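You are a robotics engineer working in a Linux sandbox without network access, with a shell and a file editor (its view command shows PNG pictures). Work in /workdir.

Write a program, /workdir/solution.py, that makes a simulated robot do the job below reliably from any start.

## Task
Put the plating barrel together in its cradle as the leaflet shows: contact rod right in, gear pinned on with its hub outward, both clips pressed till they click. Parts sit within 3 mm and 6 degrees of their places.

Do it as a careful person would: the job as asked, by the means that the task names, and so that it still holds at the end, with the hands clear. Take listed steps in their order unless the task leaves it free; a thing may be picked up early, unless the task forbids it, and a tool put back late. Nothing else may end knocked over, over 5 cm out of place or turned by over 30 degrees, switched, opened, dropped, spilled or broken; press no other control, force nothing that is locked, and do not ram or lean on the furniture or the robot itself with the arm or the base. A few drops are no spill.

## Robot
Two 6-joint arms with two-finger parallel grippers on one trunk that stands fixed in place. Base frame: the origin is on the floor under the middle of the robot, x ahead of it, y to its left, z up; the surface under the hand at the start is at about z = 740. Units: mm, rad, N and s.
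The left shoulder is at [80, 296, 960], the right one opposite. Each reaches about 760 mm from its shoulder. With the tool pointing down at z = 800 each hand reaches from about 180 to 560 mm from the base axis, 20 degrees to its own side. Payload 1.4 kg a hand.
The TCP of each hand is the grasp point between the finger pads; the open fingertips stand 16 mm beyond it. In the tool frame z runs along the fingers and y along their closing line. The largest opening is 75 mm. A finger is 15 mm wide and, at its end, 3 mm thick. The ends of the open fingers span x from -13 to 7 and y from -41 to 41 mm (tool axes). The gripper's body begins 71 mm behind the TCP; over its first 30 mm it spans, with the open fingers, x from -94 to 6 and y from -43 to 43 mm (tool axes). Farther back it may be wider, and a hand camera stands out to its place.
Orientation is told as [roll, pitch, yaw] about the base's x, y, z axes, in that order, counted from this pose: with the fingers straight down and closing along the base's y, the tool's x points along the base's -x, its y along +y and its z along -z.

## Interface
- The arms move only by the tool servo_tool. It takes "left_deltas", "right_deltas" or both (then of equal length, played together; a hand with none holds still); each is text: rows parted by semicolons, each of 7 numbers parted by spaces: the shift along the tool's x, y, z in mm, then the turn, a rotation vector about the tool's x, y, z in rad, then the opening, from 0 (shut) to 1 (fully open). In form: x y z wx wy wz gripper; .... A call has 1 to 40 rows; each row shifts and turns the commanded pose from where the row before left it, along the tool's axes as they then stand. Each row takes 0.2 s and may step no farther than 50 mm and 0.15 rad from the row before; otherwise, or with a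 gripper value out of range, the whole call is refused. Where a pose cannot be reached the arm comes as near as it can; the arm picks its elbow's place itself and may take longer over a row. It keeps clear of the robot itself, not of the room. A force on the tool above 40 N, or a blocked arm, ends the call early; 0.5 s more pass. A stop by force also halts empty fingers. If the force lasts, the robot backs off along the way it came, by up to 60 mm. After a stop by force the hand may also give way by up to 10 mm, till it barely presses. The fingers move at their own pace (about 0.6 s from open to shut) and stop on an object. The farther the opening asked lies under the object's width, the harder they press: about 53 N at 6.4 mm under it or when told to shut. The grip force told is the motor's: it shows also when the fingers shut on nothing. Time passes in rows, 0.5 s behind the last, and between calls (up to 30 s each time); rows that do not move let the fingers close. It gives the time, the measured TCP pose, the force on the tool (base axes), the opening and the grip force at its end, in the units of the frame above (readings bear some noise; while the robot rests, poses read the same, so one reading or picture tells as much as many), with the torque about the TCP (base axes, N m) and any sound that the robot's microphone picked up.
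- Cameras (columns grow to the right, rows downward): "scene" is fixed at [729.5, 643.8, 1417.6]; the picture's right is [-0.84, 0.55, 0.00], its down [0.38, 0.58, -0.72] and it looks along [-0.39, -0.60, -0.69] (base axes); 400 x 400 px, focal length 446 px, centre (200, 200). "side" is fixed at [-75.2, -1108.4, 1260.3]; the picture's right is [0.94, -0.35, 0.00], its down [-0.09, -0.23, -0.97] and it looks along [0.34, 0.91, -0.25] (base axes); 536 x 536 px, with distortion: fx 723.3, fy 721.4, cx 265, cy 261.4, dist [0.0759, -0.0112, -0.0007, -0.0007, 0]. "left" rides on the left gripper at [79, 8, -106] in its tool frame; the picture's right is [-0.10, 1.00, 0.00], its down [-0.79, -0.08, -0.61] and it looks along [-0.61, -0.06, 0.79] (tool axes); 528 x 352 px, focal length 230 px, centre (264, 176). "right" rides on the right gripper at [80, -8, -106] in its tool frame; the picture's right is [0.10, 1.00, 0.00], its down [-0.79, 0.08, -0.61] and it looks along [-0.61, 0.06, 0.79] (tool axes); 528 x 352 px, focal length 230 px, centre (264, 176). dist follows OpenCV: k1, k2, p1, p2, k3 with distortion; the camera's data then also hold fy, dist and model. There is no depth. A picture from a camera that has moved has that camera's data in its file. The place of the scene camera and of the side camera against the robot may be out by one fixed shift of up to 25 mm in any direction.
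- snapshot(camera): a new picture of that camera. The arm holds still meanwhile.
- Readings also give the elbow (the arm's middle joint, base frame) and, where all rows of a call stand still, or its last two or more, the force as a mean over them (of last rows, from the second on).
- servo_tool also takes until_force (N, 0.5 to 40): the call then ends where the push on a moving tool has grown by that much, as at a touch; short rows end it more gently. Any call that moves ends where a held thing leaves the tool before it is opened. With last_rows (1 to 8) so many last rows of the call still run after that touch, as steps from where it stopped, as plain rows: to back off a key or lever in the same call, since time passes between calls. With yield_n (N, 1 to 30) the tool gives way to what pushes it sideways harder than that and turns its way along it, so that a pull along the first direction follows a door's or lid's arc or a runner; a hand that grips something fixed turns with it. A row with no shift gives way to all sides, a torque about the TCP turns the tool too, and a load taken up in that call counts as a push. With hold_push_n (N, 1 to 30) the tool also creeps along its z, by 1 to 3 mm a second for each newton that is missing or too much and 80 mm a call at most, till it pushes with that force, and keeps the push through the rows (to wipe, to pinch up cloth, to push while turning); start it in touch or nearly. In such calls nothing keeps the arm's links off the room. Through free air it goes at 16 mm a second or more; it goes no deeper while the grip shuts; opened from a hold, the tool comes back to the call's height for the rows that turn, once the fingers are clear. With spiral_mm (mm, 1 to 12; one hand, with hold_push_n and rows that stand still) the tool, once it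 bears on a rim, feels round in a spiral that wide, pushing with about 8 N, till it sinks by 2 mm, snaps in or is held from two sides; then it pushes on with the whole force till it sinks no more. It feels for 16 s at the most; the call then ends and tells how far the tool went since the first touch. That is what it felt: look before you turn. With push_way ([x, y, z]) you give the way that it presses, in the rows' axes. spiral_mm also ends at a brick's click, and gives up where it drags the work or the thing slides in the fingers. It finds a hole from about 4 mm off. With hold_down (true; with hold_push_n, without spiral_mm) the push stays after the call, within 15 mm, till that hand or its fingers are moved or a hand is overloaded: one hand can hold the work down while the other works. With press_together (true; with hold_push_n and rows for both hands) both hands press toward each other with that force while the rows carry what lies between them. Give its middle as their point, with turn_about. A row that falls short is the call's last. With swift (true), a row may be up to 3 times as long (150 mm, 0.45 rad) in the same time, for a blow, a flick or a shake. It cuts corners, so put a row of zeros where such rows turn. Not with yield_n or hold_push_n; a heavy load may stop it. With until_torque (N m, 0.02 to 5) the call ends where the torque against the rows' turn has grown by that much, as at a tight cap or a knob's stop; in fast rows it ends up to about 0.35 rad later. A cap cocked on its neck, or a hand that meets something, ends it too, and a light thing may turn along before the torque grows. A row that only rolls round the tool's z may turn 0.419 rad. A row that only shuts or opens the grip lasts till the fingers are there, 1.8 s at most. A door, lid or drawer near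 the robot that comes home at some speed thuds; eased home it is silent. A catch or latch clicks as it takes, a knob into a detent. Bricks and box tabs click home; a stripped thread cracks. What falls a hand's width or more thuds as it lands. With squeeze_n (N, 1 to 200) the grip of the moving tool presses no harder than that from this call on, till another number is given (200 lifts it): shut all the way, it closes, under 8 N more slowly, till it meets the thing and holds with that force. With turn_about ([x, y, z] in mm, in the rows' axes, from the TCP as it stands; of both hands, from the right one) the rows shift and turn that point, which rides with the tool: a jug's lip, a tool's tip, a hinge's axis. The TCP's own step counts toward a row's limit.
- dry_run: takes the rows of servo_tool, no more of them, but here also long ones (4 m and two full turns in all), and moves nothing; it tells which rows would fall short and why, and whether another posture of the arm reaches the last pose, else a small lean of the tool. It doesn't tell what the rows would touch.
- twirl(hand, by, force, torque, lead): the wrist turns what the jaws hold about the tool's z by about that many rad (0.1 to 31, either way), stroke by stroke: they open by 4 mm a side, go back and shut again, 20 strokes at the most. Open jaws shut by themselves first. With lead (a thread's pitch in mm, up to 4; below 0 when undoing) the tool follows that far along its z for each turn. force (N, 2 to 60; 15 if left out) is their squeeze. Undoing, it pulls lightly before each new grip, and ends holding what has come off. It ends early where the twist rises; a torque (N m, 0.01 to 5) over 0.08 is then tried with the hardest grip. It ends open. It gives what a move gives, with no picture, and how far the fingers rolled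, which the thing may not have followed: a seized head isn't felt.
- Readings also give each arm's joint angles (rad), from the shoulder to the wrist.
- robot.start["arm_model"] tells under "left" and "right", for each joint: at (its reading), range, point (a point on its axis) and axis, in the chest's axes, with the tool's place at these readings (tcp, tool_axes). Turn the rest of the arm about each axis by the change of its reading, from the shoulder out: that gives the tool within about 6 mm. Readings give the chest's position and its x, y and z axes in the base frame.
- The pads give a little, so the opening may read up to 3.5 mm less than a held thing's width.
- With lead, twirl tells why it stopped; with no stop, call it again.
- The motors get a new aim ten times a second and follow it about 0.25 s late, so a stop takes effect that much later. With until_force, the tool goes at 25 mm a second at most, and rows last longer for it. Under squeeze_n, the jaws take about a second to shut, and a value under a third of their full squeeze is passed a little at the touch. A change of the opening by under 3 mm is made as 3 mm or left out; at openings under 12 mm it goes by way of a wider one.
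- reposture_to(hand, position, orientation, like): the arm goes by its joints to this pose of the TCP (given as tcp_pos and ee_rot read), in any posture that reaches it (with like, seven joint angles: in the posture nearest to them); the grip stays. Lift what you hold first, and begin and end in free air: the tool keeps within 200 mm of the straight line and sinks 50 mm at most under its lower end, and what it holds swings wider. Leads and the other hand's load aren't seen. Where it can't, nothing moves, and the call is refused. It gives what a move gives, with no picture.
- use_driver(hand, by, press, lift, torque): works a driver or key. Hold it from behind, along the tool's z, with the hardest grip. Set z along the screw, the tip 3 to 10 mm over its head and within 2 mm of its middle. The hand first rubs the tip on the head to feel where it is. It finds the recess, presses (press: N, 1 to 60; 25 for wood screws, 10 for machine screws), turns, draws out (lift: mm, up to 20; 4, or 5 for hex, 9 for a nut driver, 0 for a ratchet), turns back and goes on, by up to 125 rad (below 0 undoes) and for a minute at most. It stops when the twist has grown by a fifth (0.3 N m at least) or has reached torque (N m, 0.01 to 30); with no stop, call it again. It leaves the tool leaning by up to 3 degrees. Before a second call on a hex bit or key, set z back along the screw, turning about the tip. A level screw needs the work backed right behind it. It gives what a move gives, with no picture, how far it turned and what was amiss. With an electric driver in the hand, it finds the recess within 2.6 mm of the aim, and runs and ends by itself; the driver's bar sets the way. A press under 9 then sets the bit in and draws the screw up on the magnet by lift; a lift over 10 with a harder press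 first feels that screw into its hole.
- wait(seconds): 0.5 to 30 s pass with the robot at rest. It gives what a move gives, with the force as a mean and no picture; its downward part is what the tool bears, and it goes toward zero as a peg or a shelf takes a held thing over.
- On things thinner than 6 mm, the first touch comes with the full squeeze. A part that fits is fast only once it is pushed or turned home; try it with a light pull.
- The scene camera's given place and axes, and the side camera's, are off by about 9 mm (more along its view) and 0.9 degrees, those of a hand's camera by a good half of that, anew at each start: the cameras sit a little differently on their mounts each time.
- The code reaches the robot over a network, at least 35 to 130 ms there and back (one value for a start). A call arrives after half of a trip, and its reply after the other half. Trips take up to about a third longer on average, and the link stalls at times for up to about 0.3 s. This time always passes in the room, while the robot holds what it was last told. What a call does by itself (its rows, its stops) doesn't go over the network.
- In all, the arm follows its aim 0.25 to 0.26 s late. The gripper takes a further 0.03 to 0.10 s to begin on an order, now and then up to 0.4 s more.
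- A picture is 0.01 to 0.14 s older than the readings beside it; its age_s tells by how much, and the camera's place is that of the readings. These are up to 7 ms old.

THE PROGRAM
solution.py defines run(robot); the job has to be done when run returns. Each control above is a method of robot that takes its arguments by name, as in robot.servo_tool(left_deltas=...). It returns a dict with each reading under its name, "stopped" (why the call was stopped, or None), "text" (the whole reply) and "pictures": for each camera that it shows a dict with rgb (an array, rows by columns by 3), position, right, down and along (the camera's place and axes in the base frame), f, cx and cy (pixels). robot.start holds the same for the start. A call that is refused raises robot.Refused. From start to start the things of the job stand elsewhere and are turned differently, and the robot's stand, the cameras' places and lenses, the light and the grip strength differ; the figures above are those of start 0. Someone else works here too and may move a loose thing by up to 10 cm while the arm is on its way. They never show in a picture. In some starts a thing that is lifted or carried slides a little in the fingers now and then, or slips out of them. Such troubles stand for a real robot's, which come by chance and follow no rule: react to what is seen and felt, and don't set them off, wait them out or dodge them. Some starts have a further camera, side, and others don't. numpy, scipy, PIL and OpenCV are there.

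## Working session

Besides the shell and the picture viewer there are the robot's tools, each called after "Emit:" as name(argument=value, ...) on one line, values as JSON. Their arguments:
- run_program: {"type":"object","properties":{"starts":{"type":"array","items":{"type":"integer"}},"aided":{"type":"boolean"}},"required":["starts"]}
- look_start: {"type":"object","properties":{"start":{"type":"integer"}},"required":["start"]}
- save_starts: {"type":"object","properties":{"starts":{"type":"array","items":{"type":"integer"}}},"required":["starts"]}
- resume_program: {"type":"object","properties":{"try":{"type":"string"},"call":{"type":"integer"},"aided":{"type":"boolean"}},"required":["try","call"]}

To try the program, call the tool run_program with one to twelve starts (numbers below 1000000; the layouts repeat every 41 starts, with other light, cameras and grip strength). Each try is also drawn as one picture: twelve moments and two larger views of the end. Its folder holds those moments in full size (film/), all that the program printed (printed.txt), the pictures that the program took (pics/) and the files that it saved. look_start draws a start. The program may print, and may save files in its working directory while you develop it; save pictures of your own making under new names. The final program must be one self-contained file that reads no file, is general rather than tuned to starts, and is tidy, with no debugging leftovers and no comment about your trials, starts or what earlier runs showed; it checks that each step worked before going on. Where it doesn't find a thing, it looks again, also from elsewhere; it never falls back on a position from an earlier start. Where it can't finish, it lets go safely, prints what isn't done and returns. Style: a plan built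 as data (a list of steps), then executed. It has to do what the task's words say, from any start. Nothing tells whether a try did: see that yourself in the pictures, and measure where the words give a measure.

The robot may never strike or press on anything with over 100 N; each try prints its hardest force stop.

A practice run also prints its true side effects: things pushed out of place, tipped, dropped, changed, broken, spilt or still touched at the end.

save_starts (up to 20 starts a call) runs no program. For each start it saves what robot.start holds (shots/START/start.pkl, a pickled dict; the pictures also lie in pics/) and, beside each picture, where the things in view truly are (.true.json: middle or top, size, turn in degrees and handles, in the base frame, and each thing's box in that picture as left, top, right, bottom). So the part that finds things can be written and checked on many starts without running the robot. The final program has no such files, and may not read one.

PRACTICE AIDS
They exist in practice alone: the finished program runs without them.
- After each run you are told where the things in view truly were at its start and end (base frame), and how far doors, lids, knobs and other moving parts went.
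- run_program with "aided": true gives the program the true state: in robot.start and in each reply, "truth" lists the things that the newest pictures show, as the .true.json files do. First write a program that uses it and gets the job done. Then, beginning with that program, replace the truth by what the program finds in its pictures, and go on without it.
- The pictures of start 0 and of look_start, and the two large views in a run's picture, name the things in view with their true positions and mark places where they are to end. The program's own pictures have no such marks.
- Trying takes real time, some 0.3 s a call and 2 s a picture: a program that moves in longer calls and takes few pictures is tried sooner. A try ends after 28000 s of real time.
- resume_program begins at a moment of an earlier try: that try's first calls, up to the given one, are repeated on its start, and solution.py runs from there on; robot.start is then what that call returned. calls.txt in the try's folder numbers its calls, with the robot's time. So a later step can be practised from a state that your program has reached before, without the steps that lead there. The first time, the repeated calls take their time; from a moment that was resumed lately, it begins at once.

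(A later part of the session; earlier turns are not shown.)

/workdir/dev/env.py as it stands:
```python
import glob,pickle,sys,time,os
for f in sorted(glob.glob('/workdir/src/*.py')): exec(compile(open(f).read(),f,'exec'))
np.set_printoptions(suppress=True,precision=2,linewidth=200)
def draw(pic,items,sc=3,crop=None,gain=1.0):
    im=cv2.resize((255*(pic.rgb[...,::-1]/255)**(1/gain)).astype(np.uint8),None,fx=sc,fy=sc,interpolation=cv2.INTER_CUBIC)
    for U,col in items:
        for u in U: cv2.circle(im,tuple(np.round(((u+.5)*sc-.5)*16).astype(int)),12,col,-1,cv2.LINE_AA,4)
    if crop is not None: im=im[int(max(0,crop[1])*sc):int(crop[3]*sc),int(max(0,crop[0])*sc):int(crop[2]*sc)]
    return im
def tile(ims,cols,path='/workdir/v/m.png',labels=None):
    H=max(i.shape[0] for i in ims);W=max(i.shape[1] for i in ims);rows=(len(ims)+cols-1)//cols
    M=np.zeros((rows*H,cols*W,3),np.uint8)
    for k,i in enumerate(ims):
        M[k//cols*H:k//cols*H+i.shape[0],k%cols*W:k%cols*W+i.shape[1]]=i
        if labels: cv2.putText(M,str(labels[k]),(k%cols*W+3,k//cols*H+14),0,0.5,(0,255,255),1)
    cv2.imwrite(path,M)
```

```bash
cd /workdir; for s in 62 64 65 68 70 71 72 73; do echo == $s; grep -E "DROP|truth|GAVE|TROUBLE|STEP|  up|rake" runs/024_start$s/trace.txt | cut -c1-200 | awk '/STEP 5/{f=1} f' | head -40; done
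```

```text
== 62
743 1676s STEP 5 clip at the gear's end
746 1688s   truth [([398.0, -140.0, 755.0], 98.0, 0), ([395.0, -76.0, 755.0], 123.0, 0)]
746 1688s   up [0.0 0.0 1.0]
759 1719s DROP clip at [-2 -41 97] up [-0.0 0.0 1.0] thud
761 1722s TROUBLE Trouble('the clip slipped out of the fingers')
765 1737s   truth [([398.0, -140.0, 755.0], 98.0, 0), ([414.0, -118.0, 747.0], 54.0, 90)]
765 1737s   up [0.0 -0.0 1.0]
815 1798s STEP 6 clip at the rod's end
819 1808s   truth [([395.0, 55.0, 867.0], 90.0, 0), ([414.0, -118.0, 747.0], 54.0, 90)]
819 1808s   up [0.0 1.0 -0.0]
819 1808s rake
829 1847s raked [-0 -222 -61] [('[0.46 -0.35 -0.08 -0.96 -0.02 -0.00]', '[0 1 -0]'), ('[0.56 0.49 0.40 -1.11 0.10 1.00]', '[1 0 -2]')]
829 1847s TROUBLE Trouble('no hand could take the clip where it lay')
832 1851s   truth [([395.0, 55.0, 867.0], 90.0, 0), ([387.0, -122.0, 747.0], 77.0, 90)]
832 1851s   up [0.0 1.0 -0.0]
832 1851s rake
843 1891s raked [-27 -228 -61] [('[0.46 -0.35 -0.08 -0.96 -0.02 -0.00]', '[-0 0 0]'), ('[0.66 0.38 0.59 -1.27 -0.10 0.78]', '[1 0 -2]')]
843 1891s TROUBLE Trouble('no hand could take the clip where it lay')
846 1896s   truth [([395.0, 55.0, 867.0], 90.0, 0), ([370.0, -128.0, 747.0], 78.0, 90)]
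846 1896s   up [0.0 1.0 -0.0]
856 1928s TROUBLE Trouble('the fingers met something above the clip')
862 1949s   truth [([395.0, 55.0, 867.0], 90.0, 0), ([370.0, -128.0, 747.0], 78.0, 90)]
862 1949s   up [0.0 1.0 -0.0]
873 1982s TROUBLE Trouble('the fingers met something above the clip')
879 2003s   truth [([395.0, 55.0, 867.0], 90.0, 0), ([370.0, -129.0, 747.0], 78.0, 90)]
879 2003s   up [0.0 1.0 -0.0]
889 2033s TROUBLE Trouble('the fingers met something above the clip')
895 2054s   truth [([395.0, 55.0, 867.0], 90.0, 0), ([370.0, -129.0, 747.0], 77.0, 90)]
895 2054s   up [0.0 1.0 0.0]
902 2081s TROUBLE Trouble('the fingers met something above the clip')
908 2100s   truth [([395.0, 55.0, 867.0], 90.0, 0), ([370.0, -129.0, 747.0], 77.0, 90)]
908 2100s   up [0.0 1.0 -0.0]
918 2133s TROUBLE Trouble('the fingers met something above the clip')
924 2153s   truth [([395.0, 55.0, 867.0], 90.0, 0), ([371.0, -129.0, 747.0], 77.0, 90)]
924 2153s   up [0.0 1.0 -0.0]
934 2185s TROUBLE Trouble('the fingers met something above the clip')
936 2188s GAVE UP
== 64
612 2014s STEP 5 clip at the gear's end
614 2019s   truth [([503.0, -54.0, 755.0], -2.0, 0), ([407.0, -157.0, 755.0], 146.0, 0)]
614 2019s   up [0.0 -0.0 1.0]
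626 2047s DROP clip at [20 -65 120] up [0.0 -0.0 1.0] None
628 2050s TROUBLE Trouble('the clip slipped out of the fingers')
631 2055s   truth [([551.0, -26.0, 747.0], -44.0, 90), ([407.0, -157.0, 755.0], 146.0, 0)]
631 2055s   up [0.0 -0.0 1.0]
673 2111s STEP 6 clip at the rod's end
678 2129s   truth [([551.0, -26.0, 747.0], -44.0, 90), ([396.0, 4.0, 867.0], -90.0, 0)]
678 2129s   up [-0.0 1.0 -0.0]
678 2129s rake
691 2174s raked [139 -85 -61] [('[0.44 -0.36 -0.11 -0.93 0.01 -0.01]', '[0 1 0]'), ('[0.47 0.77 0.05 -1.41 0.32 1.00]', '[0 -0 -2]')]
691 2174s TROUBLE Trouble('no hand could take the clip where it lay')
694 2178s   truth [([521.0, -35.0, 747.0], -12.0, 90), ([396.0, 4.0, 867.0], -90.0, 0)]
694 2178s   up [-0.0 1.0 -0.0]
694 2178s rake
706 2217s raked [110 -97 -61] [('[0.44 -0.36 -0.11 -0.93 0.01 -0.01]', '[-1 0 -0]'), ('[0.51 0.83 -0.17 -1.02 0.21 0.89]', '[-0 -0 -3]')]
706 2217s TROUBLE Trouble('no hand could take the clip where it lay')
710 2229s   truth [([497.0, -38.0, 747.0], -18.0, 90), ([396.0, 4.0, 867.0], -90.0, 0)]
710 2229s   up [-0.0 1.0 -0.0]
710 2229s rake
722 2275s raked [85 -100 -61] [('[0.44 -0.36 -0.11 -0.93 0.02 -0.01]', '[-0 0 -0]'), ('[0.40 0.72 0.10 -1.29 0.47 0.38]', '[0 0 -2]')]
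722 2275s TROUBLE Trouble('no hand could take the clip where it lay')
725 2284s   truth [([473.0, -40.0, 747.0], -36.0, 90), ([396.0, 4.0, 867.0], -90.0, 0)]
725 2284s   up [-0.0 1.0 -0.0]
725 2284s rake
737 2325s raked [59 -95 -61] [('[0.44 -0.36 -0.11 -0.93 0.01 -0.01]', '[-1 0 -0]'), ('[0.32 0.73 0.19 -1.29 0.47 -1.04]', '[0 -0 -2]')]
737 2325s TROUBLE Trouble('no hand could take the clip where it lay')
740 2330s   truth [([454.0, -44.0, 747.0], -59.0, 90), ([396.0, 4.0, 867.0], -90.0, 0)]
740 2330s   up [-0.0 1.0 0.0]
740 2330s rake
752 2377s raked [46 -109 -61] [('[0.44 -0.36 -0.11 -0.93 0.01 -0.01]', '[2 0 0]'), ('[0.38 0.64 0.25 -1.31 0.36 -0.39]', '[0 0 -3]')]
752 2377s TROUBLE Trouble('no hand could take the clip where it lay')
755 2382s   truth [([424.0, -78.0, 747.0], -59.0, 90), ([395.0, 6.0, 867.0], -90.0, 0)]
755 2382s   up [-0.0 1.0 -0.0]
755 2382s rake
766 2425s raked [10 -135 -61] [('[0.44 -0.36 -0.11 -0.93 0.01 -0.01]', '[0 0 0]'), ('[0.29 0.47 0.72 -1.67 0.37 -1.46]', '[0 1 -3]')]
766 2425s TROUBLE Trouble('no hand could take the clip where it lay')
769 2429s   truth [([401.0, -81.0, 747.0], -59.0, 90), ([395.0, 6.0, 867.0], -90.0, 0)]
769 2429s   up [-0.0 1.0 -0.0]
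== 65
1020 3491s STEP 5 clip at the gear's end
1022 3498s   truth [([477.0, -179.0, 747.0], -172.0, 90), ([457.0, -311.0, 755.0], -4.0, 0)]
1022 3498s   up [0.0 -0.0 1.0]
1034 3522s DROP clip at [17 -120 104] up [-0.0 0.0 1.0] thud
1036 3525s TROUBLE Trouble('the clip slipped out of the fingers')
1039 3529s   truth [([476.0, -179.0, 747.0], -169.0, 90), ([510.0, -264.0, 747.0], 119.0, 90)]
1039 3529s   up [0.0 -0.0 1.0]
1050 3551s TROUBLE Trouble('the fingers missed the clip')
1058 3570s   truth [([476.0, -179.0, 747.0], -169.0, 90), ([510.0, -264.0, 747.0], 119.0, 90)]
1058 3570s   up [0.0 1.0 0.0]
1105 3654s STEP 6 clip at the rod's end
1111 3673s   truth [([495.0, -44.0, 867.0], 91.0, 0), ([510.0, -264.0, 747.0], 119.0, 90)]
1111 3673s   up [0.0 1.0 -0.0]
1111 3673s rake
1123 3712s raked [0 -255 -61] [('[0.44 -0.34 -0.12 -0.93 0.01 -0.01]', '[1 1 0]'), ('[-0.09 0.58 0.46 -1.60 0.63 0.42]', '[0 0 -3]')]
1123 3712s TROUBLE Trouble('no hand could take the clip where it lay')
1126 3720s   truth [([495.0, -44.0, 867.0], 91.0, 0), ([503.0, -250.0, 747.0], 82.0, 90)]
1126 3720s   up [0.0 1.0 0.0]
1138 3745s DROP clip at [-9 -170 101] up [0.0 1.0 0.0] thud
1140 3748s TROUBLE Trouble('the clip slipped out of the fingers')
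1145 3758s   truth [([495.0, -44.0, 867.0], 91.0, 0), ([503.0, -220.0, 747.0], 65.0, 90)]
1145 3758s   up [0.0 1.0 -0.0]
1174 3810s   truth [([495.0, -44.0, 867.0], 91.0, 0), ([380.0, 46.0, 747.0], -84.0, 90)]
1174 3810s   up [-0.0 1.0 0.0]
== 68
556 1491s STEP 5 clip at the gear's end
558 1497s   truth [([451.0, -50.0, 747.0], 137.0, 90), ([274.0, -40.0, 755.0], -90.0, 0)]
558 1497s   up [-0.0 -0.0 1.0]
571 1526s DROP clip at [-15 -78 137] up [0.0 0.0 1.0] thud
573 1530s TROUBLE Trouble('the clip slipped out of the fingers')
583 1561s   truth [([451.0, -50.0, 747.0], 137.0, 90), ([313.0, -15.0, 755.0], -86.0, 0)]
583 1561s   up [0.0 1.0 0.0]
592 1582s TROUBLE Trouble('the fingers met something above the clip')
596 1588s   truth [([451.0, -49.0, 747.0], 131.0, 90), ([313.0, -15.0, 755.0], -86.0, 0)]
596 1588s   up [0.0 1.0 0.0]
605 1606s TROUBLE Trouble('the fingers met something above the clip')
609 1611s   truth [([451.0, -49.0, 747.0], 131.0, 90), ([313.0, -15.0, 755.0], -86.0, 0)]
609 1611s   up [0.0 1.0 0.0]
637 1653s   truth [([413.0, -43.0, 747.0], 114.0, 90), ([313.0, -15.0, 755.0], -86.0, 0)]
637 1653s   up [-0.0 -0.0 1.0]
679 1732s STEP 6 clip at the rod's end
682 1745s   truth [([413.0, -43.0, 747.0], 114.0, 90), ([395.0, 105.0, 867.0], -90.0, 0)]
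682 1745s   up [-0.0 1.0 0.0]
689 1761s TROUBLE Trouble('the fingers met something above the clip')
693 1768s   truth [([413.0, -43.0, 747.0], 107.0, 90), ([395.0, 105.0, 867.0], -90.0, 0)]
693 1768s   up [-0.0 1.0 0.0]
705 1795s DROP clip at [8 -65 150] up [0.6 0.5 0.6] thud
707 1798s TROUBLE Trouble('the clip slipped out of the fingers')
716 1818s   truth [([560.0, -249.0, 755.0], -159.0, 180), ([395.0, 105.0, 867.0], -90.0, 0)]
716 1818s   up [0.0 0.0 -1.0]
716 1818s rake
728 1848s raked [145 -396 -52] [('[0.45 -0.34 -0.11 -0.94 -0.01 -0.01]', '[0 -0 -1]'), ('[0.22 0.76 -0.07 -0.90 -0.46 -1.60]', '[0 1 -2]')]
728 1848s TROUBLE Trouble('no hand could take the clip where it lay')
731 1853s   truth [([526.0, -244.0, 755.0], -165.0, 180), ([395.0, 105.0, 867.0], -90.0, 0)]
731 1853s   up [-0.0 0.0 -1.0]
731 1853s rake
741 1885s raked [113 -387 -52] [('[0.46 -0.34 -0.12 -0.94 -0.01 -0.01]', '[0 -0 0]'), ('[0.30 0.69 0.08 -0.94 -0.58 -1.67]', '[1 1 -3]')]
741 1885s TROUBLE Trouble('no hand could take the clip where it lay')
744 1890s   truth [([500.0, -242.0, 755.0], -162.0, 180), ([395.0, 105.0, 867.0], -90.0, 0)]
744 1890s   up [0.0 -0.0 -1.0]
744 1890s rake
754 1922s raked [94 -379 -52] [('[0.46 -0.34 -0.12 -0.94 -0.02 -0.01]', '[-1 0 -1]'), ('[0.19 0.52 0.36 -1.39 0.01 0.15]', '[-0 0 -1]')]
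754 1922s TROUBLE Trouble('no hand could take the clip where it lay')
757 1927s   truth [([488.0, -219.0, 755.0], -162.0, 180), ([395.0, 105.0, 867.0], -90.0, 0)]
757 1927s   up [0.0 0.0 -1.0]
== 70
788 2521s STEP 5 clip at the gear's end
791 2533s   truth [([507.0, -203.0, 755.0], -146.0, 0), ([484.0, -292.0, 755.0], 178.0, 0)]
791 2533s   up [0.0 0.0 1.0]
803 2553s DROP clip at [6 -55 129] up [0.0 -0.0 1.0] thud
805 2556s TROUBLE Trouble('the clip slipped out of the fingers')
808 2561s   truth [([564.0, -313.0, 747.0], 97.0, 90), ([484.0, -292.0, 755.0], 178.0, 0)]
808 2561s   up [0.0 -0.0 1.0]
935 2726s TROUBLE Trouble('the clip would not go in')
954 2753s   truth [([564.0, -313.0, 747.0], 97.0, 90), ([484.0, -290.0, 755.0], 178.0, 0)]
954 2753s   up [0.0 -0.0 1.0]
1035 2870s STEP 6 clip at the rod's end
1039 2880s   truth [([564.0, -313.0, 747.0], 97.0, 90), ([494.0, -45.0, 867.0], 90.0, 0)]
1039 2880s   up [-0.0 1.0 0.0]
1047 2897s TROUBLE Trouble('the fingers met something above the clip')
1051 2902s   truth [([564.0, -313.0, 747.0], 65.0, 90), ([494.0, -45.0, 867.0], 90.0, 0)]
1051 2902s   up [0.0 1.0 -0.0]
1051 2902s rake
1062 2939s raked [56 -298 -60] [('[0.47 -0.37 -0.08 -0.97 -0.03 0.01]', '[-0 1 -0]'), ('[0.02 0.85 -0.21 -0.89 0.16 0.86]', '[4 -0 -1]')]
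1062 2939s TROUBLE Trouble('no hand could take the clip where it lay')
1065 2942s   truth [([548.0, -293.0, 747.0], 66.0, 90), ([494.0, -45.0, 867.0], 90.0, 0)]
1065 2942s   up [0.0 1.0 -0.0]
1074 2968s TROUBLE Trouble('the fingers met something above the clip')
1078 2973s   truth [([548.0, -293.0, 747.0], 66.0, 90), ([494.0, -45.0, 867.0], 90.0, 0)]
1078 2973s   up [0.0 1.0 -0.0]
1078 2973s rake
1089 3011s raked [37 -282 -60] [('[0.47 -0.37 -0.08 -0.97 -0.02 0.01]', '[0 0 -0]'), ('[-0.00 0.79 -0.10 -0.90 0.33 1.02]', '[0 0 -2]')]
1089 3011s TROUBLE Trouble('no hand could take the clip where it lay')
1092 3015s   truth [([530.0, -276.0, 747.0], 66.0, 90), ([494.0, -45.0, 867.0], 90.0, 0)]
1092 3015s   up [0.0 1.0 -0.0]
1099 3033s TROUBLE Trouble('the fingers met something above the clip')
1103 3038s   truth [([530.0, -276.0, 747.0], 65.0, 90), ([494.0, -45.0, 867.0], 90.0, 0)]
1103 3038s   up [0.0 1.0 -0.0]
1115 3064s DROP clip at [-127 -239 -18] up [0.0 1.0 0.0] None
1117 3068s TROUBLE Trouble('the clip slipped out of the fingers')
1122 3079s   truth [([359.0, -266.0, 747.0], 134.0, 90), ([494.0, -45.0, 867.0], 90.0, 0)]
1122 3079s   up [-0.0 1.0 -0.0]
1132 3112s TROUBLE Trouble('the fingers met something above the clip')
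1138 3131s   truth [([360.0, -268.0, 747.0], 118.0, 90), ([494.0, -45.0, 867.0], 90.0, 0)]
1138 3131s   up [-0.0 1.0 -0.0]
1148 3163s TROUBLE Trouble('the fingers met something above the clip')
== 71
770 2438s STEP 5 clip at the gear's end
773 2449s   truth [([355.0, -81.0, 747.0], 173.0, 90), ([431.0, -139.0, 755.0], -24.0, 0)]
773 2449s   up [0.0 -0.0 1.0]
786 2476s DROP clip at [49 -233 48] up [0.0 0.1 1.0] None
788 2480s TROUBLE Trouble('the clip slipped out of the fingers')
794 2502s   truth [([355.0, -81.0, 747.0], 173.0, 90), ([471.0, -181.0, 747.0], 99.0, 90)]
794 2502s   up [-0.0 1.0 -0.0]
794 2502s rake
807 2559s raked [-59 -237 -61] [('[0.45 -0.32 -0.14 -0.92 -0.01 0.00]', '[0 -1 -1]'), ('[0.64 0.19 1.10 -2.03 0.18 0.62]', '[0 -1 -3]')]
807 2559s TROUBLE Trouble('no hand could take the clip where it lay')
810 2564s   truth [([339.0, -84.0, 747.0], 137.0, 90), ([471.0, -181.0, 747.0], 99.0, 90)]
810 2564s   up [-0.0 1.0 -0.0]
810 2564s rake
822 2612s raked [-75 -236 -61] [('[0.45 -0.32 -0.14 -0.93 -0.01 -0.00]', '[-1 0 -0]'), ('[0.51 0.19 1.18 -2.15 0.53 0.80]', '[0 0 -3]')]
822 2612s TROUBLE Trouble('no hand could take the clip where it lay')
825 2619s   truth [([335.0, -82.0, 747.0], 127.0, 90), ([471.0, -181.0, 747.0], 99.0, 90)]
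825 2619s   up [-0.0 1.0 -0.0]
834 2650s TROUBLE Trouble('the fingers met something above the clip')
840 2672s   truth [([335.0, -82.0, 747.0], 127.0, 90), ([471.0, -181.0, 747.0], 99.0, 90)]
840 2672s   up [-0.0 1.0 -0.0]
850 2707s TROUBLE Trouble('the fingers met something above the clip')
855 2723s   truth [([335.0, -82.0, 747.0], 127.0, 90), ([471.0, -181.0, 747.0], 99.0, 90)]
855 2723s   up [-0.0 1.0 -0.0]
864 2754s TROUBLE Trouble('the fingers met something above the clip')
869 2771s   truth [([335.0, -82.0, 747.0], 127.0, 90), ([471.0, -181.0, 747.0], 99.0, 90)]
869 2771s   up [-0.0 1.0 -0.0]
878 2804s TROUBLE Trouble('the fingers met something above the clip')
883 2821s   truth [([335.0, -82.0, 747.0], 127.0, 90), ([471.0, -181.0, 747.0], 99.0, 90)]
883 2821s   up [-0.0 1.0 -0.0]
892 2852s TROUBLE Trouble('the fingers met something above the clip')
894 2855s GAVE UP
894 2855s STEP 6 clip at the rod's end
897 2869s   truth [([335.0, -83.0, 747.0], 127.0, 90), ([471.0, -181.0, 747.0], 99.0, 90)]
897 2869s   up [-0.0 1.0 -0.0]
909 2896s DROP clip at [-92 -255 10] up [0.1 1.0 0.2] None
911 2899s TROUBLE Trouble('the clip slipped out of the fingers')
914 2904s   truth [([341.0, -93.0, 747.0], -169.0, 90), ([471.0, -181.0, 747.0], 99.0, 90)]
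914 2904s   up [0.0 1.0 -0.0]
942 2952s   truth [([341.0, -93.0, 747.0], -169.0, 90), ([377.0, -139.0, 747.0], -69.0, 90)]
942 2952s   up [0.0 1.0 0.0]
== 72
425 1075s STEP 5 clip at the gear's end
427 1080s   truth [([521.0, -267.0, 755.0], 53.0, 0), ([410.0, -311.0, 755.0], 123.0, 0)]
427 1080s   up [-0.0 0.0 1.0]
439 1100s DROP clip at [25 -70 133] up [0.0 0.0 1.0] thud
441 1104s TROUBLE Trouble('the clip slipped out of the fingers')
444 1108s   truth [([507.0, -168.0, 755.0], 71.0, 0), ([410.0, -311.0, 755.0], 123.0, 0)]
444 1108s   up [0.0 -0.0 1.0]
489 1175s STEP 6 clip at the rod's end
493 1187s   truth [([507.0, -168.0, 755.0], 71.0, 0), ([444.0, -95.0, 867.0], -91.0, 0)]
493 1187s   up [-0.0 0.0 1.0]
505 1213s DROP clip at [-13 47 124] up [-0.0 -0.1 1.0] thud
507 1217s TROUBLE Trouble('the clip slipped out of the fingers')
513 1237s   truth [([533.0, 29.0, 755.0], 21.0, 0), ([444.0, -95.0, 867.0], -91.0, 0)]
513 1237s   up [0.0 0.0 1.0]
== 73
441 1053s STEP 5 clip at the gear's end
444 1064s   truth [([504.0, -148.0, 755.0], -115.0, 0), ([368.0, -243.0, 755.0], -60.0, 0)]
444 1064s   up [0.0 0.0 1.0]
456 1084s DROP clip at [10 -48 133] up [-0.0 -0.0 1.0] thud
458 1088s TROUBLE Trouble('the clip slipped out of the fingers')
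461 1092s   truth [([576.0, -76.0, 747.0], -75.0, 90), ([368.0, -243.0, 755.0], -60.0, 0)]
461 1092s   up [-0.0 -0.0 1.0]
504 1172s STEP 6 clip at the rod's end
509 1190s   truth [([576.0, -76.0, 747.0], -75.0, 90), ([494.0, 6.0, 867.0], -89.0, 0)]
509 1190s   up [-0.0 1.0 -0.0]
509 1190s rake
521 1231s raked [66 -137 -61] [('[0.45 -0.33 -0.12 -0.94 -0.01 -0.01]', '[0 -1 1]'), ('[0.29 0.85 -0.05 -1.41 0.39 0.32]', '[0 -0 -2]')]
521 1231s TROUBLE Trouble('no hand could take the clip where it lay')
525 1242s   truth [([532.0, -105.0, 747.0], -121.0, 90), ([494.0, 6.0, 867.0], -89.0, 0)]
525 1242s   up [0.0 1.0 -0.0]
525 1242s rake
538 1294s raked [20 -165 -61] [('[0.45 -0.33 -0.12 -0.94 -0.01 -0.01]', '[-1 0 -0]'), ('[0.26 0.67 0.31 -1.57 0.51 0.91]', '[0 1 -2]')]
538 1294s TROUBLE Trouble('no hand could take the clip where it lay')
541 1304s   truth [([496.0, -120.0, 747.0], -117.0, 90), ([494.0, 6.0, 867.0], -89.0, 0)]
541 1304s   up [0.0 1.0 -0.0]
541 1304s rake
553 1350s raked [-9 -186 -61] [('[0.45 -0.33 -0.12 -0.94 -0.01 -0.01]', '[-0 1 0]'), ('[0.29 0.71 0.07 -0.96 -0.08 -1.31]', '[2 0 -2]')]
553 1350s TROUBLE Trouble('no hand could take the clip where it lay')
556 1353s   truth [([465.0, -159.0, 747.0], -128.0, 90), ([494.0, 6.0, 867.0], -89.0, 0)]
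556 1353s   up [0.0 1.0 -0.0]
556 1353s rake
568 1399s raked [-46 -221 -61] [('[0.45 -0.33 -0.12 -0.94 -0.00 -0.01]', '[0 0 1]'), ('[0.40 0.45 0.59 -1.43 -0.47 -1.47]', '[1 1 -2]')]
568 1399s TROUBLE Trouble('no hand could take the clip where it lay')
571 1404s   truth [([433.0, -186.0, 747.0], -136.0, 90), ([494.0, 6.0, 867.0], -89.0, 0)]
571 1404s   up [0.0 1.0 0.0]
571 1404s rake
583 1453s raked [-56 -219 -61] [('[0.45 -0.33 -0.12 -0.94 -0.00 -0.01]', '[-1 -1 0]'), ('[0.38 0.41 0.65 -1.66 -0.02 0.34]', '[-0 -0 -3]')]
583 1453s TROUBLE Trouble('no hand could take the clip where it lay')
586 1459s   truth [([436.0, -181.0, 747.0], -137.0, 90), ([494.0, 6.0, 867.0], -89.0, 0)]
586 1459s   up [0.0 1.0 -0.0]
596 1480s DROP clip at [-65 -225 0] up [-0.0 1.0 0.0] None
598 1483s TROUBLE Trouble('the clip slipped out of the fingers')
603 1492s   truth [([418.0, -195.0, 747.0], -118.0, 90), ([494.0, 6.0, 867.0], -89.0, 0)]
603 1492s   up [0.0 1.0 -0.0]
603 1492s rake
```

```bash
cd /workdir; cat src/*.py > solution.py; python -m py_compile solution.py; cp -r src dev/src_024
```

```text
(no output)
```

Emit:
run_program(starts=[74,75,77])

```text
start 74: the program ran to its end; ended at 884 s after 441 calls; force stops 0; side effects: none; picture: runs/025_start74/film.png
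truly, at the start (base frame, mm): baffle plate middle [375.0, 130.0, 785.0], turned -90.0 degrees; contact rod middle [595.0, 173.0, 755.0], turned 90.0 degrees; drive gear middle [374.0, -122.0, 749.0], turned 11.0 degrees; lock pin middle [604.0, -74.0, 746.0], turned 143.0 degrees; barrel door middle [425.0, 250.0, 753.0], turned 169.0 degrees; door clip middle [423.0, -216.0, 755.0], turned -109.0 degrees; door clip middle [403.0, -307.0, 755.0], turned 1.0 degrees; barrel drum middle [495.0, -13.0, 814.0], turned -90.0 degrees
truly, at the end (base frame, mm): baffle plate middle [494.0, 0.0, 812.0], turned -94.0 degrees; contact rod middle [494.0, 44.0, 808.0], turned -179.0 degrees; drive gear middle [494.0, -95.0, 808.0], turned 153.0 degrees; lock pin middle [493.0, -111.0, 813.0], turned 175.0 degrees; barrel door middle [494.0, 0.0, 867.0], turned 90.0 degrees; door clip middle [494.0, -45.0, 867.0], turned -90.0 degrees; door clip middle [494.0, 45.0, 867.0], turned 89.0 degrees
door onto the collar: the door has slid in the fingers
The barrel is put together.

start 75: the program ran to its end; ended at 775 s after 395 calls; force stops 0; side effects: none; picture: runs/025_start75/film.png
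truly, at the start (base frame, mm): baffle plate middle [375.0, 130.0, 785.0], turned -90.0 degrees; contact rod middle [595.0, 174.0, 755.0], turned 90.0 degrees; drive gear middle [360.0, -187.0, 749.0], turned 52.0 degrees; lock pin middle [507.0, -314.0, 746.0], turned 111.0 degrees; barrel door middle [363.0, -22.0, 753.0], turned -80.0 degrees; door clip middle [504.0, -238.0, 755.0], turned -28.0 degrees; door clip middle [446.0, -209.0, 755.0], turned -163.0 degrees; barrel drum middle [495.0, -13.0, 814.0], turned -90.0 degrees
truly, at the end (base frame, mm): contact rod middle [495.0, 45.0, 808.0], turned -6.0 degrees; drive gear middle [494.0, -93.0, 808.0], turned -1.0 degrees; lock pin middle [494.0, -111.0, 813.0], turned -177.0 degrees; barrel door middle [495.0, 1.0, 867.0], turned -90.0 degrees; door clip middle [495.0, 46.0, 867.0], turned 90.0 degrees; door clip middle [495.0, -44.0, 867.0], turned -91.0 degrees
The barrel is put together.

start 77: the program ran to its end; ended at 1115 s after 534 calls; force stops 0; side effects: none; picture: runs/025_start77/film.png
truly, at the start (base frame, mm): baffle plate middle [425.0, 230.0, 785.0], turned -90.0 degrees; contact rod middle [645.0, 274.0, 755.0], turned 90.0 degrees; drive gear middle [439.0, 2.0, 749.0], turned -58.0 degrees; lock pin middle [591.0, -172.0, 746.0], turned 2.0 degrees; barrel door middle [538.0, -256.0, 753.0], turned -11.0 degrees; door clip middle [546.0, -66.0, 755.0], turned 155.0 degrees; door clip middle [408.0, -97.0, 755.0], turned 169.0 degrees; barrel drum middle [545.0, 87.0, 814.0], turned -90.0 degrees
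truly, at the end (base frame, mm): baffle plate middle [546.0, 100.0, 812.0], turned -90.0 degrees; contact rod middle [545.0, 144.0, 808.0], turned -175.0 degrees; drive gear middle [546.0, 6.0, 808.0], turned 150.0 degrees; lock pin middle [546.0, -11.0, 813.0], turned 176.0 degrees; barrel door middle [546.0, 100.0, 867.0], turned 90.0 degrees; door clip middle [546.0, 55.0, 867.0], turned 90.0 degrees; door clip middle [546.0, 145.0, 867.0], turned -90.0 degrees
pin through the shaft: the pin is not where it was
clip at the rod's end: the fingers met something above the clip
The barrel is put together.
```

View /workdir/runs/025_start75/film.png

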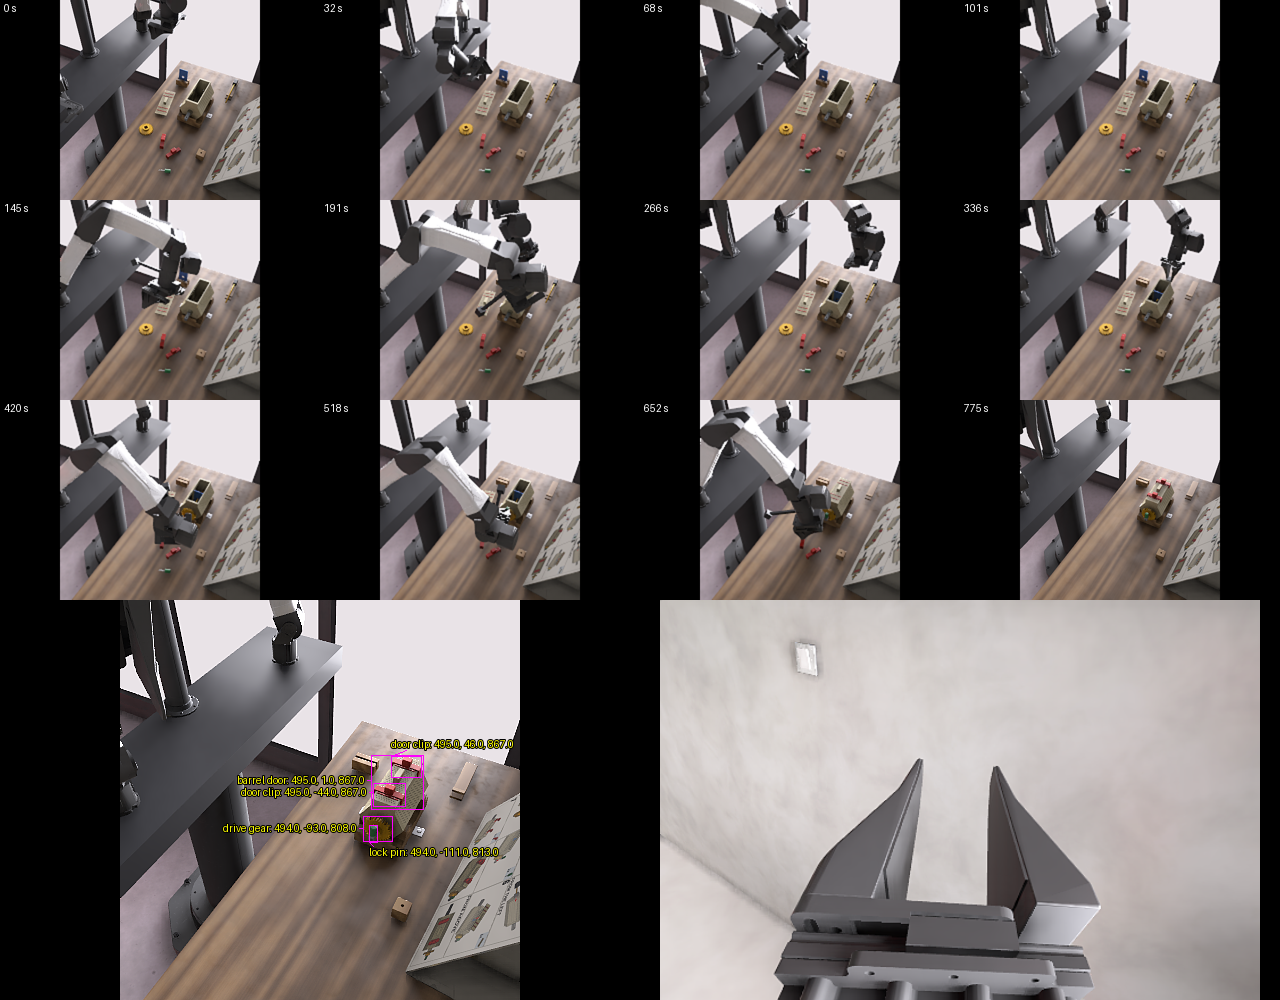

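```bash
ls /workdir/runs/025_start75 /workdir/runs/025_start75/film
```

```text
/workdir/runs/025_start75:
calls.txt
film
film.png
pics
printed.txt
solution.py

/workdir/runs/025_start75/film:
00_0s.png
01_32s.png
02_68s.png
03_101s.png
04_145s.png
05_191s.png
06_266s.png
07_336s.png
08_420s.png
09_518s.png
10_652s.png
11_775s.png
```

```bash
cd /workdir; for s in 62 64 65 68 70 71 72 73; do echo == $s; grep -E "DROP|truth|GAVE|STEP|  up" runs/024_start$s/trace.txt | cut -c1-150 | awk '/STEP 1/{exit} 1' | sed -n '4,7p'; done; echo; sed -n '/STEP 1/,/STEP 2/p' runs/024_start73/trace.txt | cut -c1-220 | head -60
```

```text
== 62
 59  180s DROP baffle at [-66 92 117] up [0.0 -0.0 1.0] None
 66  200s   truth [([399.0, 216.0, 742.0], 179.0, 180)]
 66  200s   up [-0.0 1.0 -0.0]
 81  256s   truth [([399.0, 216.0, 742.0], 179.0, 180)]
== 64
 56  174s DROP baffle at [-8 2 123] up [0.0 -0.0 1.0] thud
 88  325s   truth [([71.0, 115.0, 142.0], -16.0, 180)]
127  521s   truth [([71.0, 115.0, 142.0], -16.0, 180)]
168  725s   truth [([71.0, 115.0, 142.0], -16.0, 180)]
== 65
 50  149s DROP baffle at [-5 3 119] up [-0.0 0.0 1.0] None
127  503s   truth [([403.0, 0.0, 760.0], 168.0, 160)]
206  797s   truth [([403.0, 0.0, 760.0], 168.0, 160)]
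255  889s   truth [([403.0, 0.0, 760.0], 168.0, 160)]
== 68
 52  152s DROP baffle at [-3 10 173] up [-0.0 0.0 1.0] thud
 59  168s   truth [([271.0, 236.0, 747.0], 7.0, 165)]
 59  168s   up [0.0 1.0 -0.0]
 74  217s   truth [([272.0, 233.0, 747.0], 7.0, 165)]
== 70
 60  199s DROP baffle at [-67 80 118] up [0.0 0.0 1.0] None
104  376s   truth [([456.0, 145.0, 760.0], -178.0, 90)]
104  376s   up [-0.0 -0.0 1.0]
113  403s   truth [([456.0, 145.0, 760.0], -178.0, 90)]
== 71
 53  136s DROP baffle at [-2 10 174] up [-0.0 0.0 1.0] thud
 76  232s   truth [([270.0, 277.0, 770.0], -32.0, 180)]
123  427s   truth [([270.0, 277.0, 770.0], -32.0, 180)]
128  448s   truth [([270.0, 277.0, 770.0], -32.0, 180)]
== 72
 62  177s DROP baffle at [-3 -3 128] up [0.0 0.0 1.0] thud
 69  197s   truth [([571.0, -101.0, 742.0], -180.0, 0)]
 69  197s   up [0.0 1.0 -0.0]
 83  241s   truth [([571.0, -101.0, 742.0], -180.0, 0)]
== 73
 49  134s DROP baffle at [-72 98 107] up [0.0 -0.0 1.0] None
 82  241s   truth [([447.0, 182.0, 760.0], -174.0, 90)]
 82  241s   up [0.0 -0.0 1.0]
 97  264s   truth [([447.0, 182.0, 760.0], -174.0, 90)]

179  469s STEP 1 contact rod right in
181  475s locate contact rod 0.25 [97 177 -53] [-12.9   8.   -0.2]
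181  475s   truth [([595.0, 224.0, 755.0], 90.0, 90)]
181  475s   up [0.0 0.0 1.0]
181  475s choose left direct merit 1.8 width 18 lean 29 spot cpu 182
184  488s [('0.07/162', '[-0.1 -0.8 0.2][0.1 0.1 3.1]'), ('0.31/147', '[8.1 9.3 -0.1][-0.0 0.8 -0.8]'), ('0.35/142', '[8.0 3.4 -0.4][-0.1 0.6 -0.5]'), ('0.33/120', '[7.9 -2.0 0.1][0.1 0.6 -0.8]'), ('0.33/162', '[-5.1 -0.
184  488s TROUBLE Trouble('the contact rod is not where it was')
189  503s locate contact rod 0.56 [107 176 -53] [-3.5  7.8  0.1]
189  503s   truth [([595.0, 224.0, 755.0], 90.0, 90)]
189  503s   up [0.0 0.0 1.0]
189  503s choose left direct merit 1.5 width 18 lean 30 spot cpu 198
191  512s  pregrasp q 0.45 [6.5 -0.9 -0.2][0.0 0.3 -0.2] [ 2.9  7.3 -0.1]
197  519s TROUBLE Trouble('the left arm stopped: stopped in row 2 (left hand): the force on the tool passed its limit at 40 N (the readings are from after the stop); the commanded pose is now the measured one')
201  524s locate contact rod 0.29 [67 184 -62] [-41.4  14.5  -8.9]
201  524s   truth [([593.0, 223.0, 755.0], 90.0, 90)]
201  524s   up [-0.0 0.1 1.0]
201  524s choose left direct merit 1.6 width 18 lean 27 spot cpu 205
203  533s [('0.03/166', '[0.5 0.7 -0.2][-0.1 0.0 -0.2]'), ('0.04/159', '[-5.2 -8.1 0.6][0.1 0.0 -0.7]'), ('0.03/165', '[3.9 0.6 0.1][0.0 0.1 1.4]'), ('0.03/164', '[3.4 -0.9 0.1][0.0 0.0 1.0]'), ('0.03/167', '[-4.8 3.0 -0
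203  533s TROUBLE Trouble('the contact rod is not where it was')
208  544s locate contact rod 0.49 [99 171 -53] [-8.6  3.3 -0. ]
208  544s   truth [([593.0, 223.0, 755.0], 90.0, 90)]
208  544s   up [0.0 0.0 1.0]
208  544s choose left direct merit 0.3 width 18 lean 11 spot cpu 214
210  552s  pregrasp q 0.45 [6.4 1.2 -0.2][-0.0 -0.2 0.3] [-2.1  4.9 -0.2]
214  557s  lower 18.4 miss [-2.3 -0.1 -18.4] F [-8 1 0]
214  557s TROUBLE Trouble('the fingers met something above the contact rod')
218  562s locate contact rod 0.55 [104 175 -53] [-3.9  7.5  0. ]
218  562s   truth [([593.0, 223.0, 755.0], 90.0, 90)]
218  562s   up [-0.0 -0.0 1.0]
218  562s choose left detour merit 1.0 width 18 lean 18 spot cpu 222
221  578s  pregrasp q 0.60 [5.6 1.9 0.0][0.0 -0.2 0.3] [1.8 9.7 0. ]
228  586s  lower 4.6 miss [-0.7 0.9 -4.6] F [-7 0 2]
228  586s TROUBLE Trouble('the fingers met something above the contact rod')
236  604s locate contact rod 0.36 [98 177 -53] [-10.1   9.3   0. ]
236  604s   truth [([593.0, 223.0, 755.0], 90.0, 90)]
236  604s   up [-0.0 0.0 1.0]
236  604s choose left direct merit 0.8 width 18 lean 24 spot cpu 234
239  618s [('0.10/175', '[0.7 2.0 0.2][0.1 -0.1 1.8]'), ('0.38/154', '[8.2 -3.4 0.0][0.0 -0.1 1.7]'), ('0.31/175', '[8.1 2.0 -0.4][-0.2 0.0 1.7]'), ('0.27/177', '[7.9 6.9 -0.7][-0.4 0.1 2.0]'), ('0.22/174', '[-8.3 -0.2 -
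239  618s TROUBLE Trouble('the contact rod is not where it was')
244  633s locate contact rod 0.49 [112 170 -53] [4.1 2.9 0.1]
244  633s   truth [([593.0, 223.0, 755.0], 90.0, 90)]
244  633s   up [0.0 -0.0 1.0]
244  633s choose left direct merit 0.4 width 6 lean 23 spot cpu 248
246  643s [('0.17/161', '[-1.2 -1.9 0.1][0.0 0.1 -0.1]'), ('0.30/189', '[4.9 7.1 -0.4][-0.2 -0.4 0.1]'), ('0.30/187', '[4.9 3.5 -0.2][-0.1 -0.7 -0.1]'), ('0.17/151', '[-7.6 -3.8 0.0][-0.0 -0.3 -0.5]'), ('0.28/187', '[4.9
246  643s TROUBLE Trouble('the contact rod is not where it was')
251  654s locate contact rod 0.42 [101 170 -53] [-7.2  3.   0.1]
251  654s   truth [([593.0, 223.0, 755.0], 90.0, 90)]
251  654s   up [0.0 0.0 1.0]
251  654s choose left detour merit 1.4 width 18 lean 30 spot cpu 259
253  672s TROUBLE Trouble('the left arm stopped: stopped in row 9 (left hand): the force on the tool passed its limit at 40 N (the readings are from after the stop); the commanded pose is now the measured one')
254  673s GAVE UP
254  673s STEP 2 gear onto the shaft, hub outward
```

```bash
cd /workdir; sed -n '/STEP 6/,$p' runs/024_start62/trace.txt | cut -c1-200 | sed -n '16,40p'; grep -n -B6 "TROUBLE.*force" runs/024_start64/trace.txt | cut -c1-250
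```

```text
832 1851s rake
835 1879s  grip 0 -> 0.0
835 1879s  pregrasp q 0.50 [-1.6 -0.0 -2.1][0.0 -0.7 -0.2] [-1.5 -2.8 -0.1]
841 1886s  lower 8.1 miss [-0.2 1.6 -8.1] F [-6 -1 14]
843 1891s raked [-27 -228 -61] [('[0.46 -0.35 -0.08 -0.96 -0.02 -0.00]', '[-0 0 0]'), ('[0.66 0.38 0.59 -1.27 -0.10 0.78]', '[1 0 -2]')]
843 1891s TROUBLE Trouble('no hand could take the clip where it lay')
846 1896s locate clip 0.62 [-26 -228 -61] [-3.   0.5 -0.1]
846 1896s   truth [([395.0, 55.0, 867.0], 90.0, 0), ([370.0, -128.0, 747.0], 78.0, 90)]
846 1896s   up [0.0 1.0 -0.0]
846 1896s choose left detour merit -2.5 width 16 lean 12 spot cpu 542
850 1921s  pregrasp q 0.37 [-1.7 0.1 -1.4][0.6 -0.6 0.3] [-1.6 -1.2  0. ]
856 1928s  lower 7.5 miss [0.6 0.7 -7.5] F [4 -5 5]
856 1928s TROUBLE Trouble('the fingers met something above the clip')
862 1949s locate clip 0.45 [-28 -229 -61] [-4.8 -0.4 -0. ]
862 1949s   truth [([395.0, 55.0, 867.0], 90.0, 0), ([370.0, -128.0, 747.0], 78.0, 90)]
862 1949s   up [0.0 1.0 -0.0]
862 1949s choose left detour merit -2.9 width 16 lean 13 spot cpu 552
866 1974s  pregrasp q 0.46 [-3.4 0.1 0.5][0.7 -0.6 0.2] [-1.3 -0.6  0. ]
873 1982s  lower 6.3 miss [-0.1 0.6 -6.3] F [2 -3 9]
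873 1982s TROUBLE Trouble('the fingers met something above the clip')
879 2003s locate clip 0.49 [-26 -228 -61] [-3.4  1.1  0.1]
879 2003s   truth [([395.0, 55.0, 867.0], 90.0, 0), ([370.0, -129.0, 747.0], 78.0, 90)]
879 2003s   up [0.0 1.0 -0.0]
879 2003s choose left detour merit -3.4 width 16 lean 14 spot cpu 561
883 2026s  pregrasp q 0.49 [-2.1 0.0 -1.7][0.4 -0.6 0.3] [-1.6 -1.   0.1]
262-779 2474s TROUBLE Trouble('no hand could take the clip where it lay')
263-782 2478s locate clip 0.51 [-15 -141 -61] [ 0.3 -3.   0. ]
264-782 2478s   truth [([378.0, -88.0, 747.0], -59.0, 90), ([396.0, 6.0, 867.0], -90.0, 0)]
265-782 2478s   up [0.0 1.0 -0.0]
266-782 2478s choose left direct merit -inf width 16 lean -12 spot cpu 650
267-782 2478s rake
268:783 2514s TROUBLE Trouble('the right arm stopped: stopped in row 22 (right hand): the force on the tool passed its limit at 50 N (the readings are from after the stop); the commanded pose is now the measured one')
```

```bash
cd /workdir; export OMP_NUM_THREADS=1; head -42 runs/024_start73/trace.txt | cut -c1-250; python dev/ov.py 024_start73 180 190 209 220 c2
```

```text
 36  106s survey cpu 29 drum [486.7 76.6 808.0] leaflet True [161 -20] q [0.62 0.54 0.49 0.51 0.62 0.63 0.61 0.56 0.53 0.68 0.47 0.48 0.66 0.68] cast ['[0.05 0.16]', '[0.02 0.13]']
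 36  106s    baffle 0.49 [-113 130 -23] [-0.6 -6.6  0.5]
 36  106s    contact rod 0.34 [97 174 -53] [-13.    5.7  -0. ]
 36  106s    gear 0.62 [-135 -204 -59] [ 8.5 -8.7  0. ]
 36  106s    pin 0.40 [82 -290 -62] [14.1  5.3  0.4]
 36  106s    door 0.29 [-126 6 -55] [-1.8 -5.8 -0.3]
 36  106s    clip 0.50 [-131 -294 -53] [13.5 -8.1  0.4]
 36  106s    clip 0.47 [5 -198 -53] [7.5 0.1 0.4]
 36  106s STEP 0 baffle into its slot
 38  116s locate baffle 0.77 [-122 131 -23] [-9.5 -6.4  0.4]
 38  116s   truth [([375.0, 180.0, 785.0], -90.0, 90)]
 38  116s   up [0.0 0.0 1.0]
 38  116s choose left direct merit 2.2 width 4 lean 24 spot cpu 34
 40  123s  pregrasp q 0.54 [2.0 -0.6 -0.0][0.4 -0.0 0.2] [-7.4 -6.9  0.4]
 46  129s  lower -0.8 miss [0.4 0.1 0.8] F [0 1 2]
 47  131s  grip 0 -> 3.0
 49  134s DROP baffle at [-72 98 107] up [0.0 -0.0 1.0] None
 51  137s TROUBLE Trouble('the baffle slipped out of the fingers')
 82  241s locate baffle 0.61 [-72 133 -23] [-31.3  -3.6  25.4]
 82  241s   truth [([447.0, 182.0, 760.0], -174.0, 90)]
 82  241s   up [0.0 -0.0 1.0]
 82  241s choose left direct merit 1.8 width 4 lean 24 spot cpu 91
 84  249s  pregrasp q 0.41 [-2.5 1.3 0.0][-1.0 0.1 -2.0] [-34.   -2.7  25.4]
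 91  256s  lower 0.3 miss [-0.5 0.8 -0.3] F [-1 -0 3]
 92  257s  grip 0 -> 0.0
 93  259s  grip 14 -> 14.0
 93  259s TROUBLE Trouble('the fingers missed the baffle')
 97  264s locate baffle 0.24 [-92 139 -23] [-52.3   1.8  25.5]
 97  264s   truth [([447.0, 182.0, 760.0], -174.0, 90)]
 97  264s   up [-0.0 0.0 1.0]
 97  264s choose left direct merit 1.5 width 4 lean 36 spot cpu 99
 99  274s [('0.06/101', '[-2.5 0.4 -0.1][-0.0 0.0 -0.6]'), ('0.24/105', '[4.5 -7.8 0.1][-0.3 0.0 -2.9]'), ('0.17/106', '[13.8 -10.0 0.2][-0.3 0.0 -1.3]'), ('0.18/105', '[13.5 -9.8 0.2][-0.4 0.0 -1.0]'), ('0.49/107', '[3.4 -9.6 0.1][-0.4 -0.0 -8.4]')]
 99  274s TROUBLE Trouble('the baffle is not where it was')
120  342s locate baffle 0.26 [-96 137 -23] [-55.3  -0.7  25.5]
120  342s   truth [([447.0, 182.0, 760.0], -174.0, 90)]
120  342s   up [0.0 -0.0 1.0]
120  342s choose left direct merit 1.5 width 4 lean 36 spot cpu 137
122  352s  pregrasp q 0.29 [0.3 -1.5 -0.0][-0.2 0.0 -1.2] [-54.8  -2.1  25.4]
129  360s  lower 1.2 miss [-0.5 0.6 -1.2] F [-1 0 2]
130  361s  grip 0 -> 0.0
131  362s  grip 14 -> 14.0
131  362s TROUBLE Trouble('the fingers missed the baffle')
```

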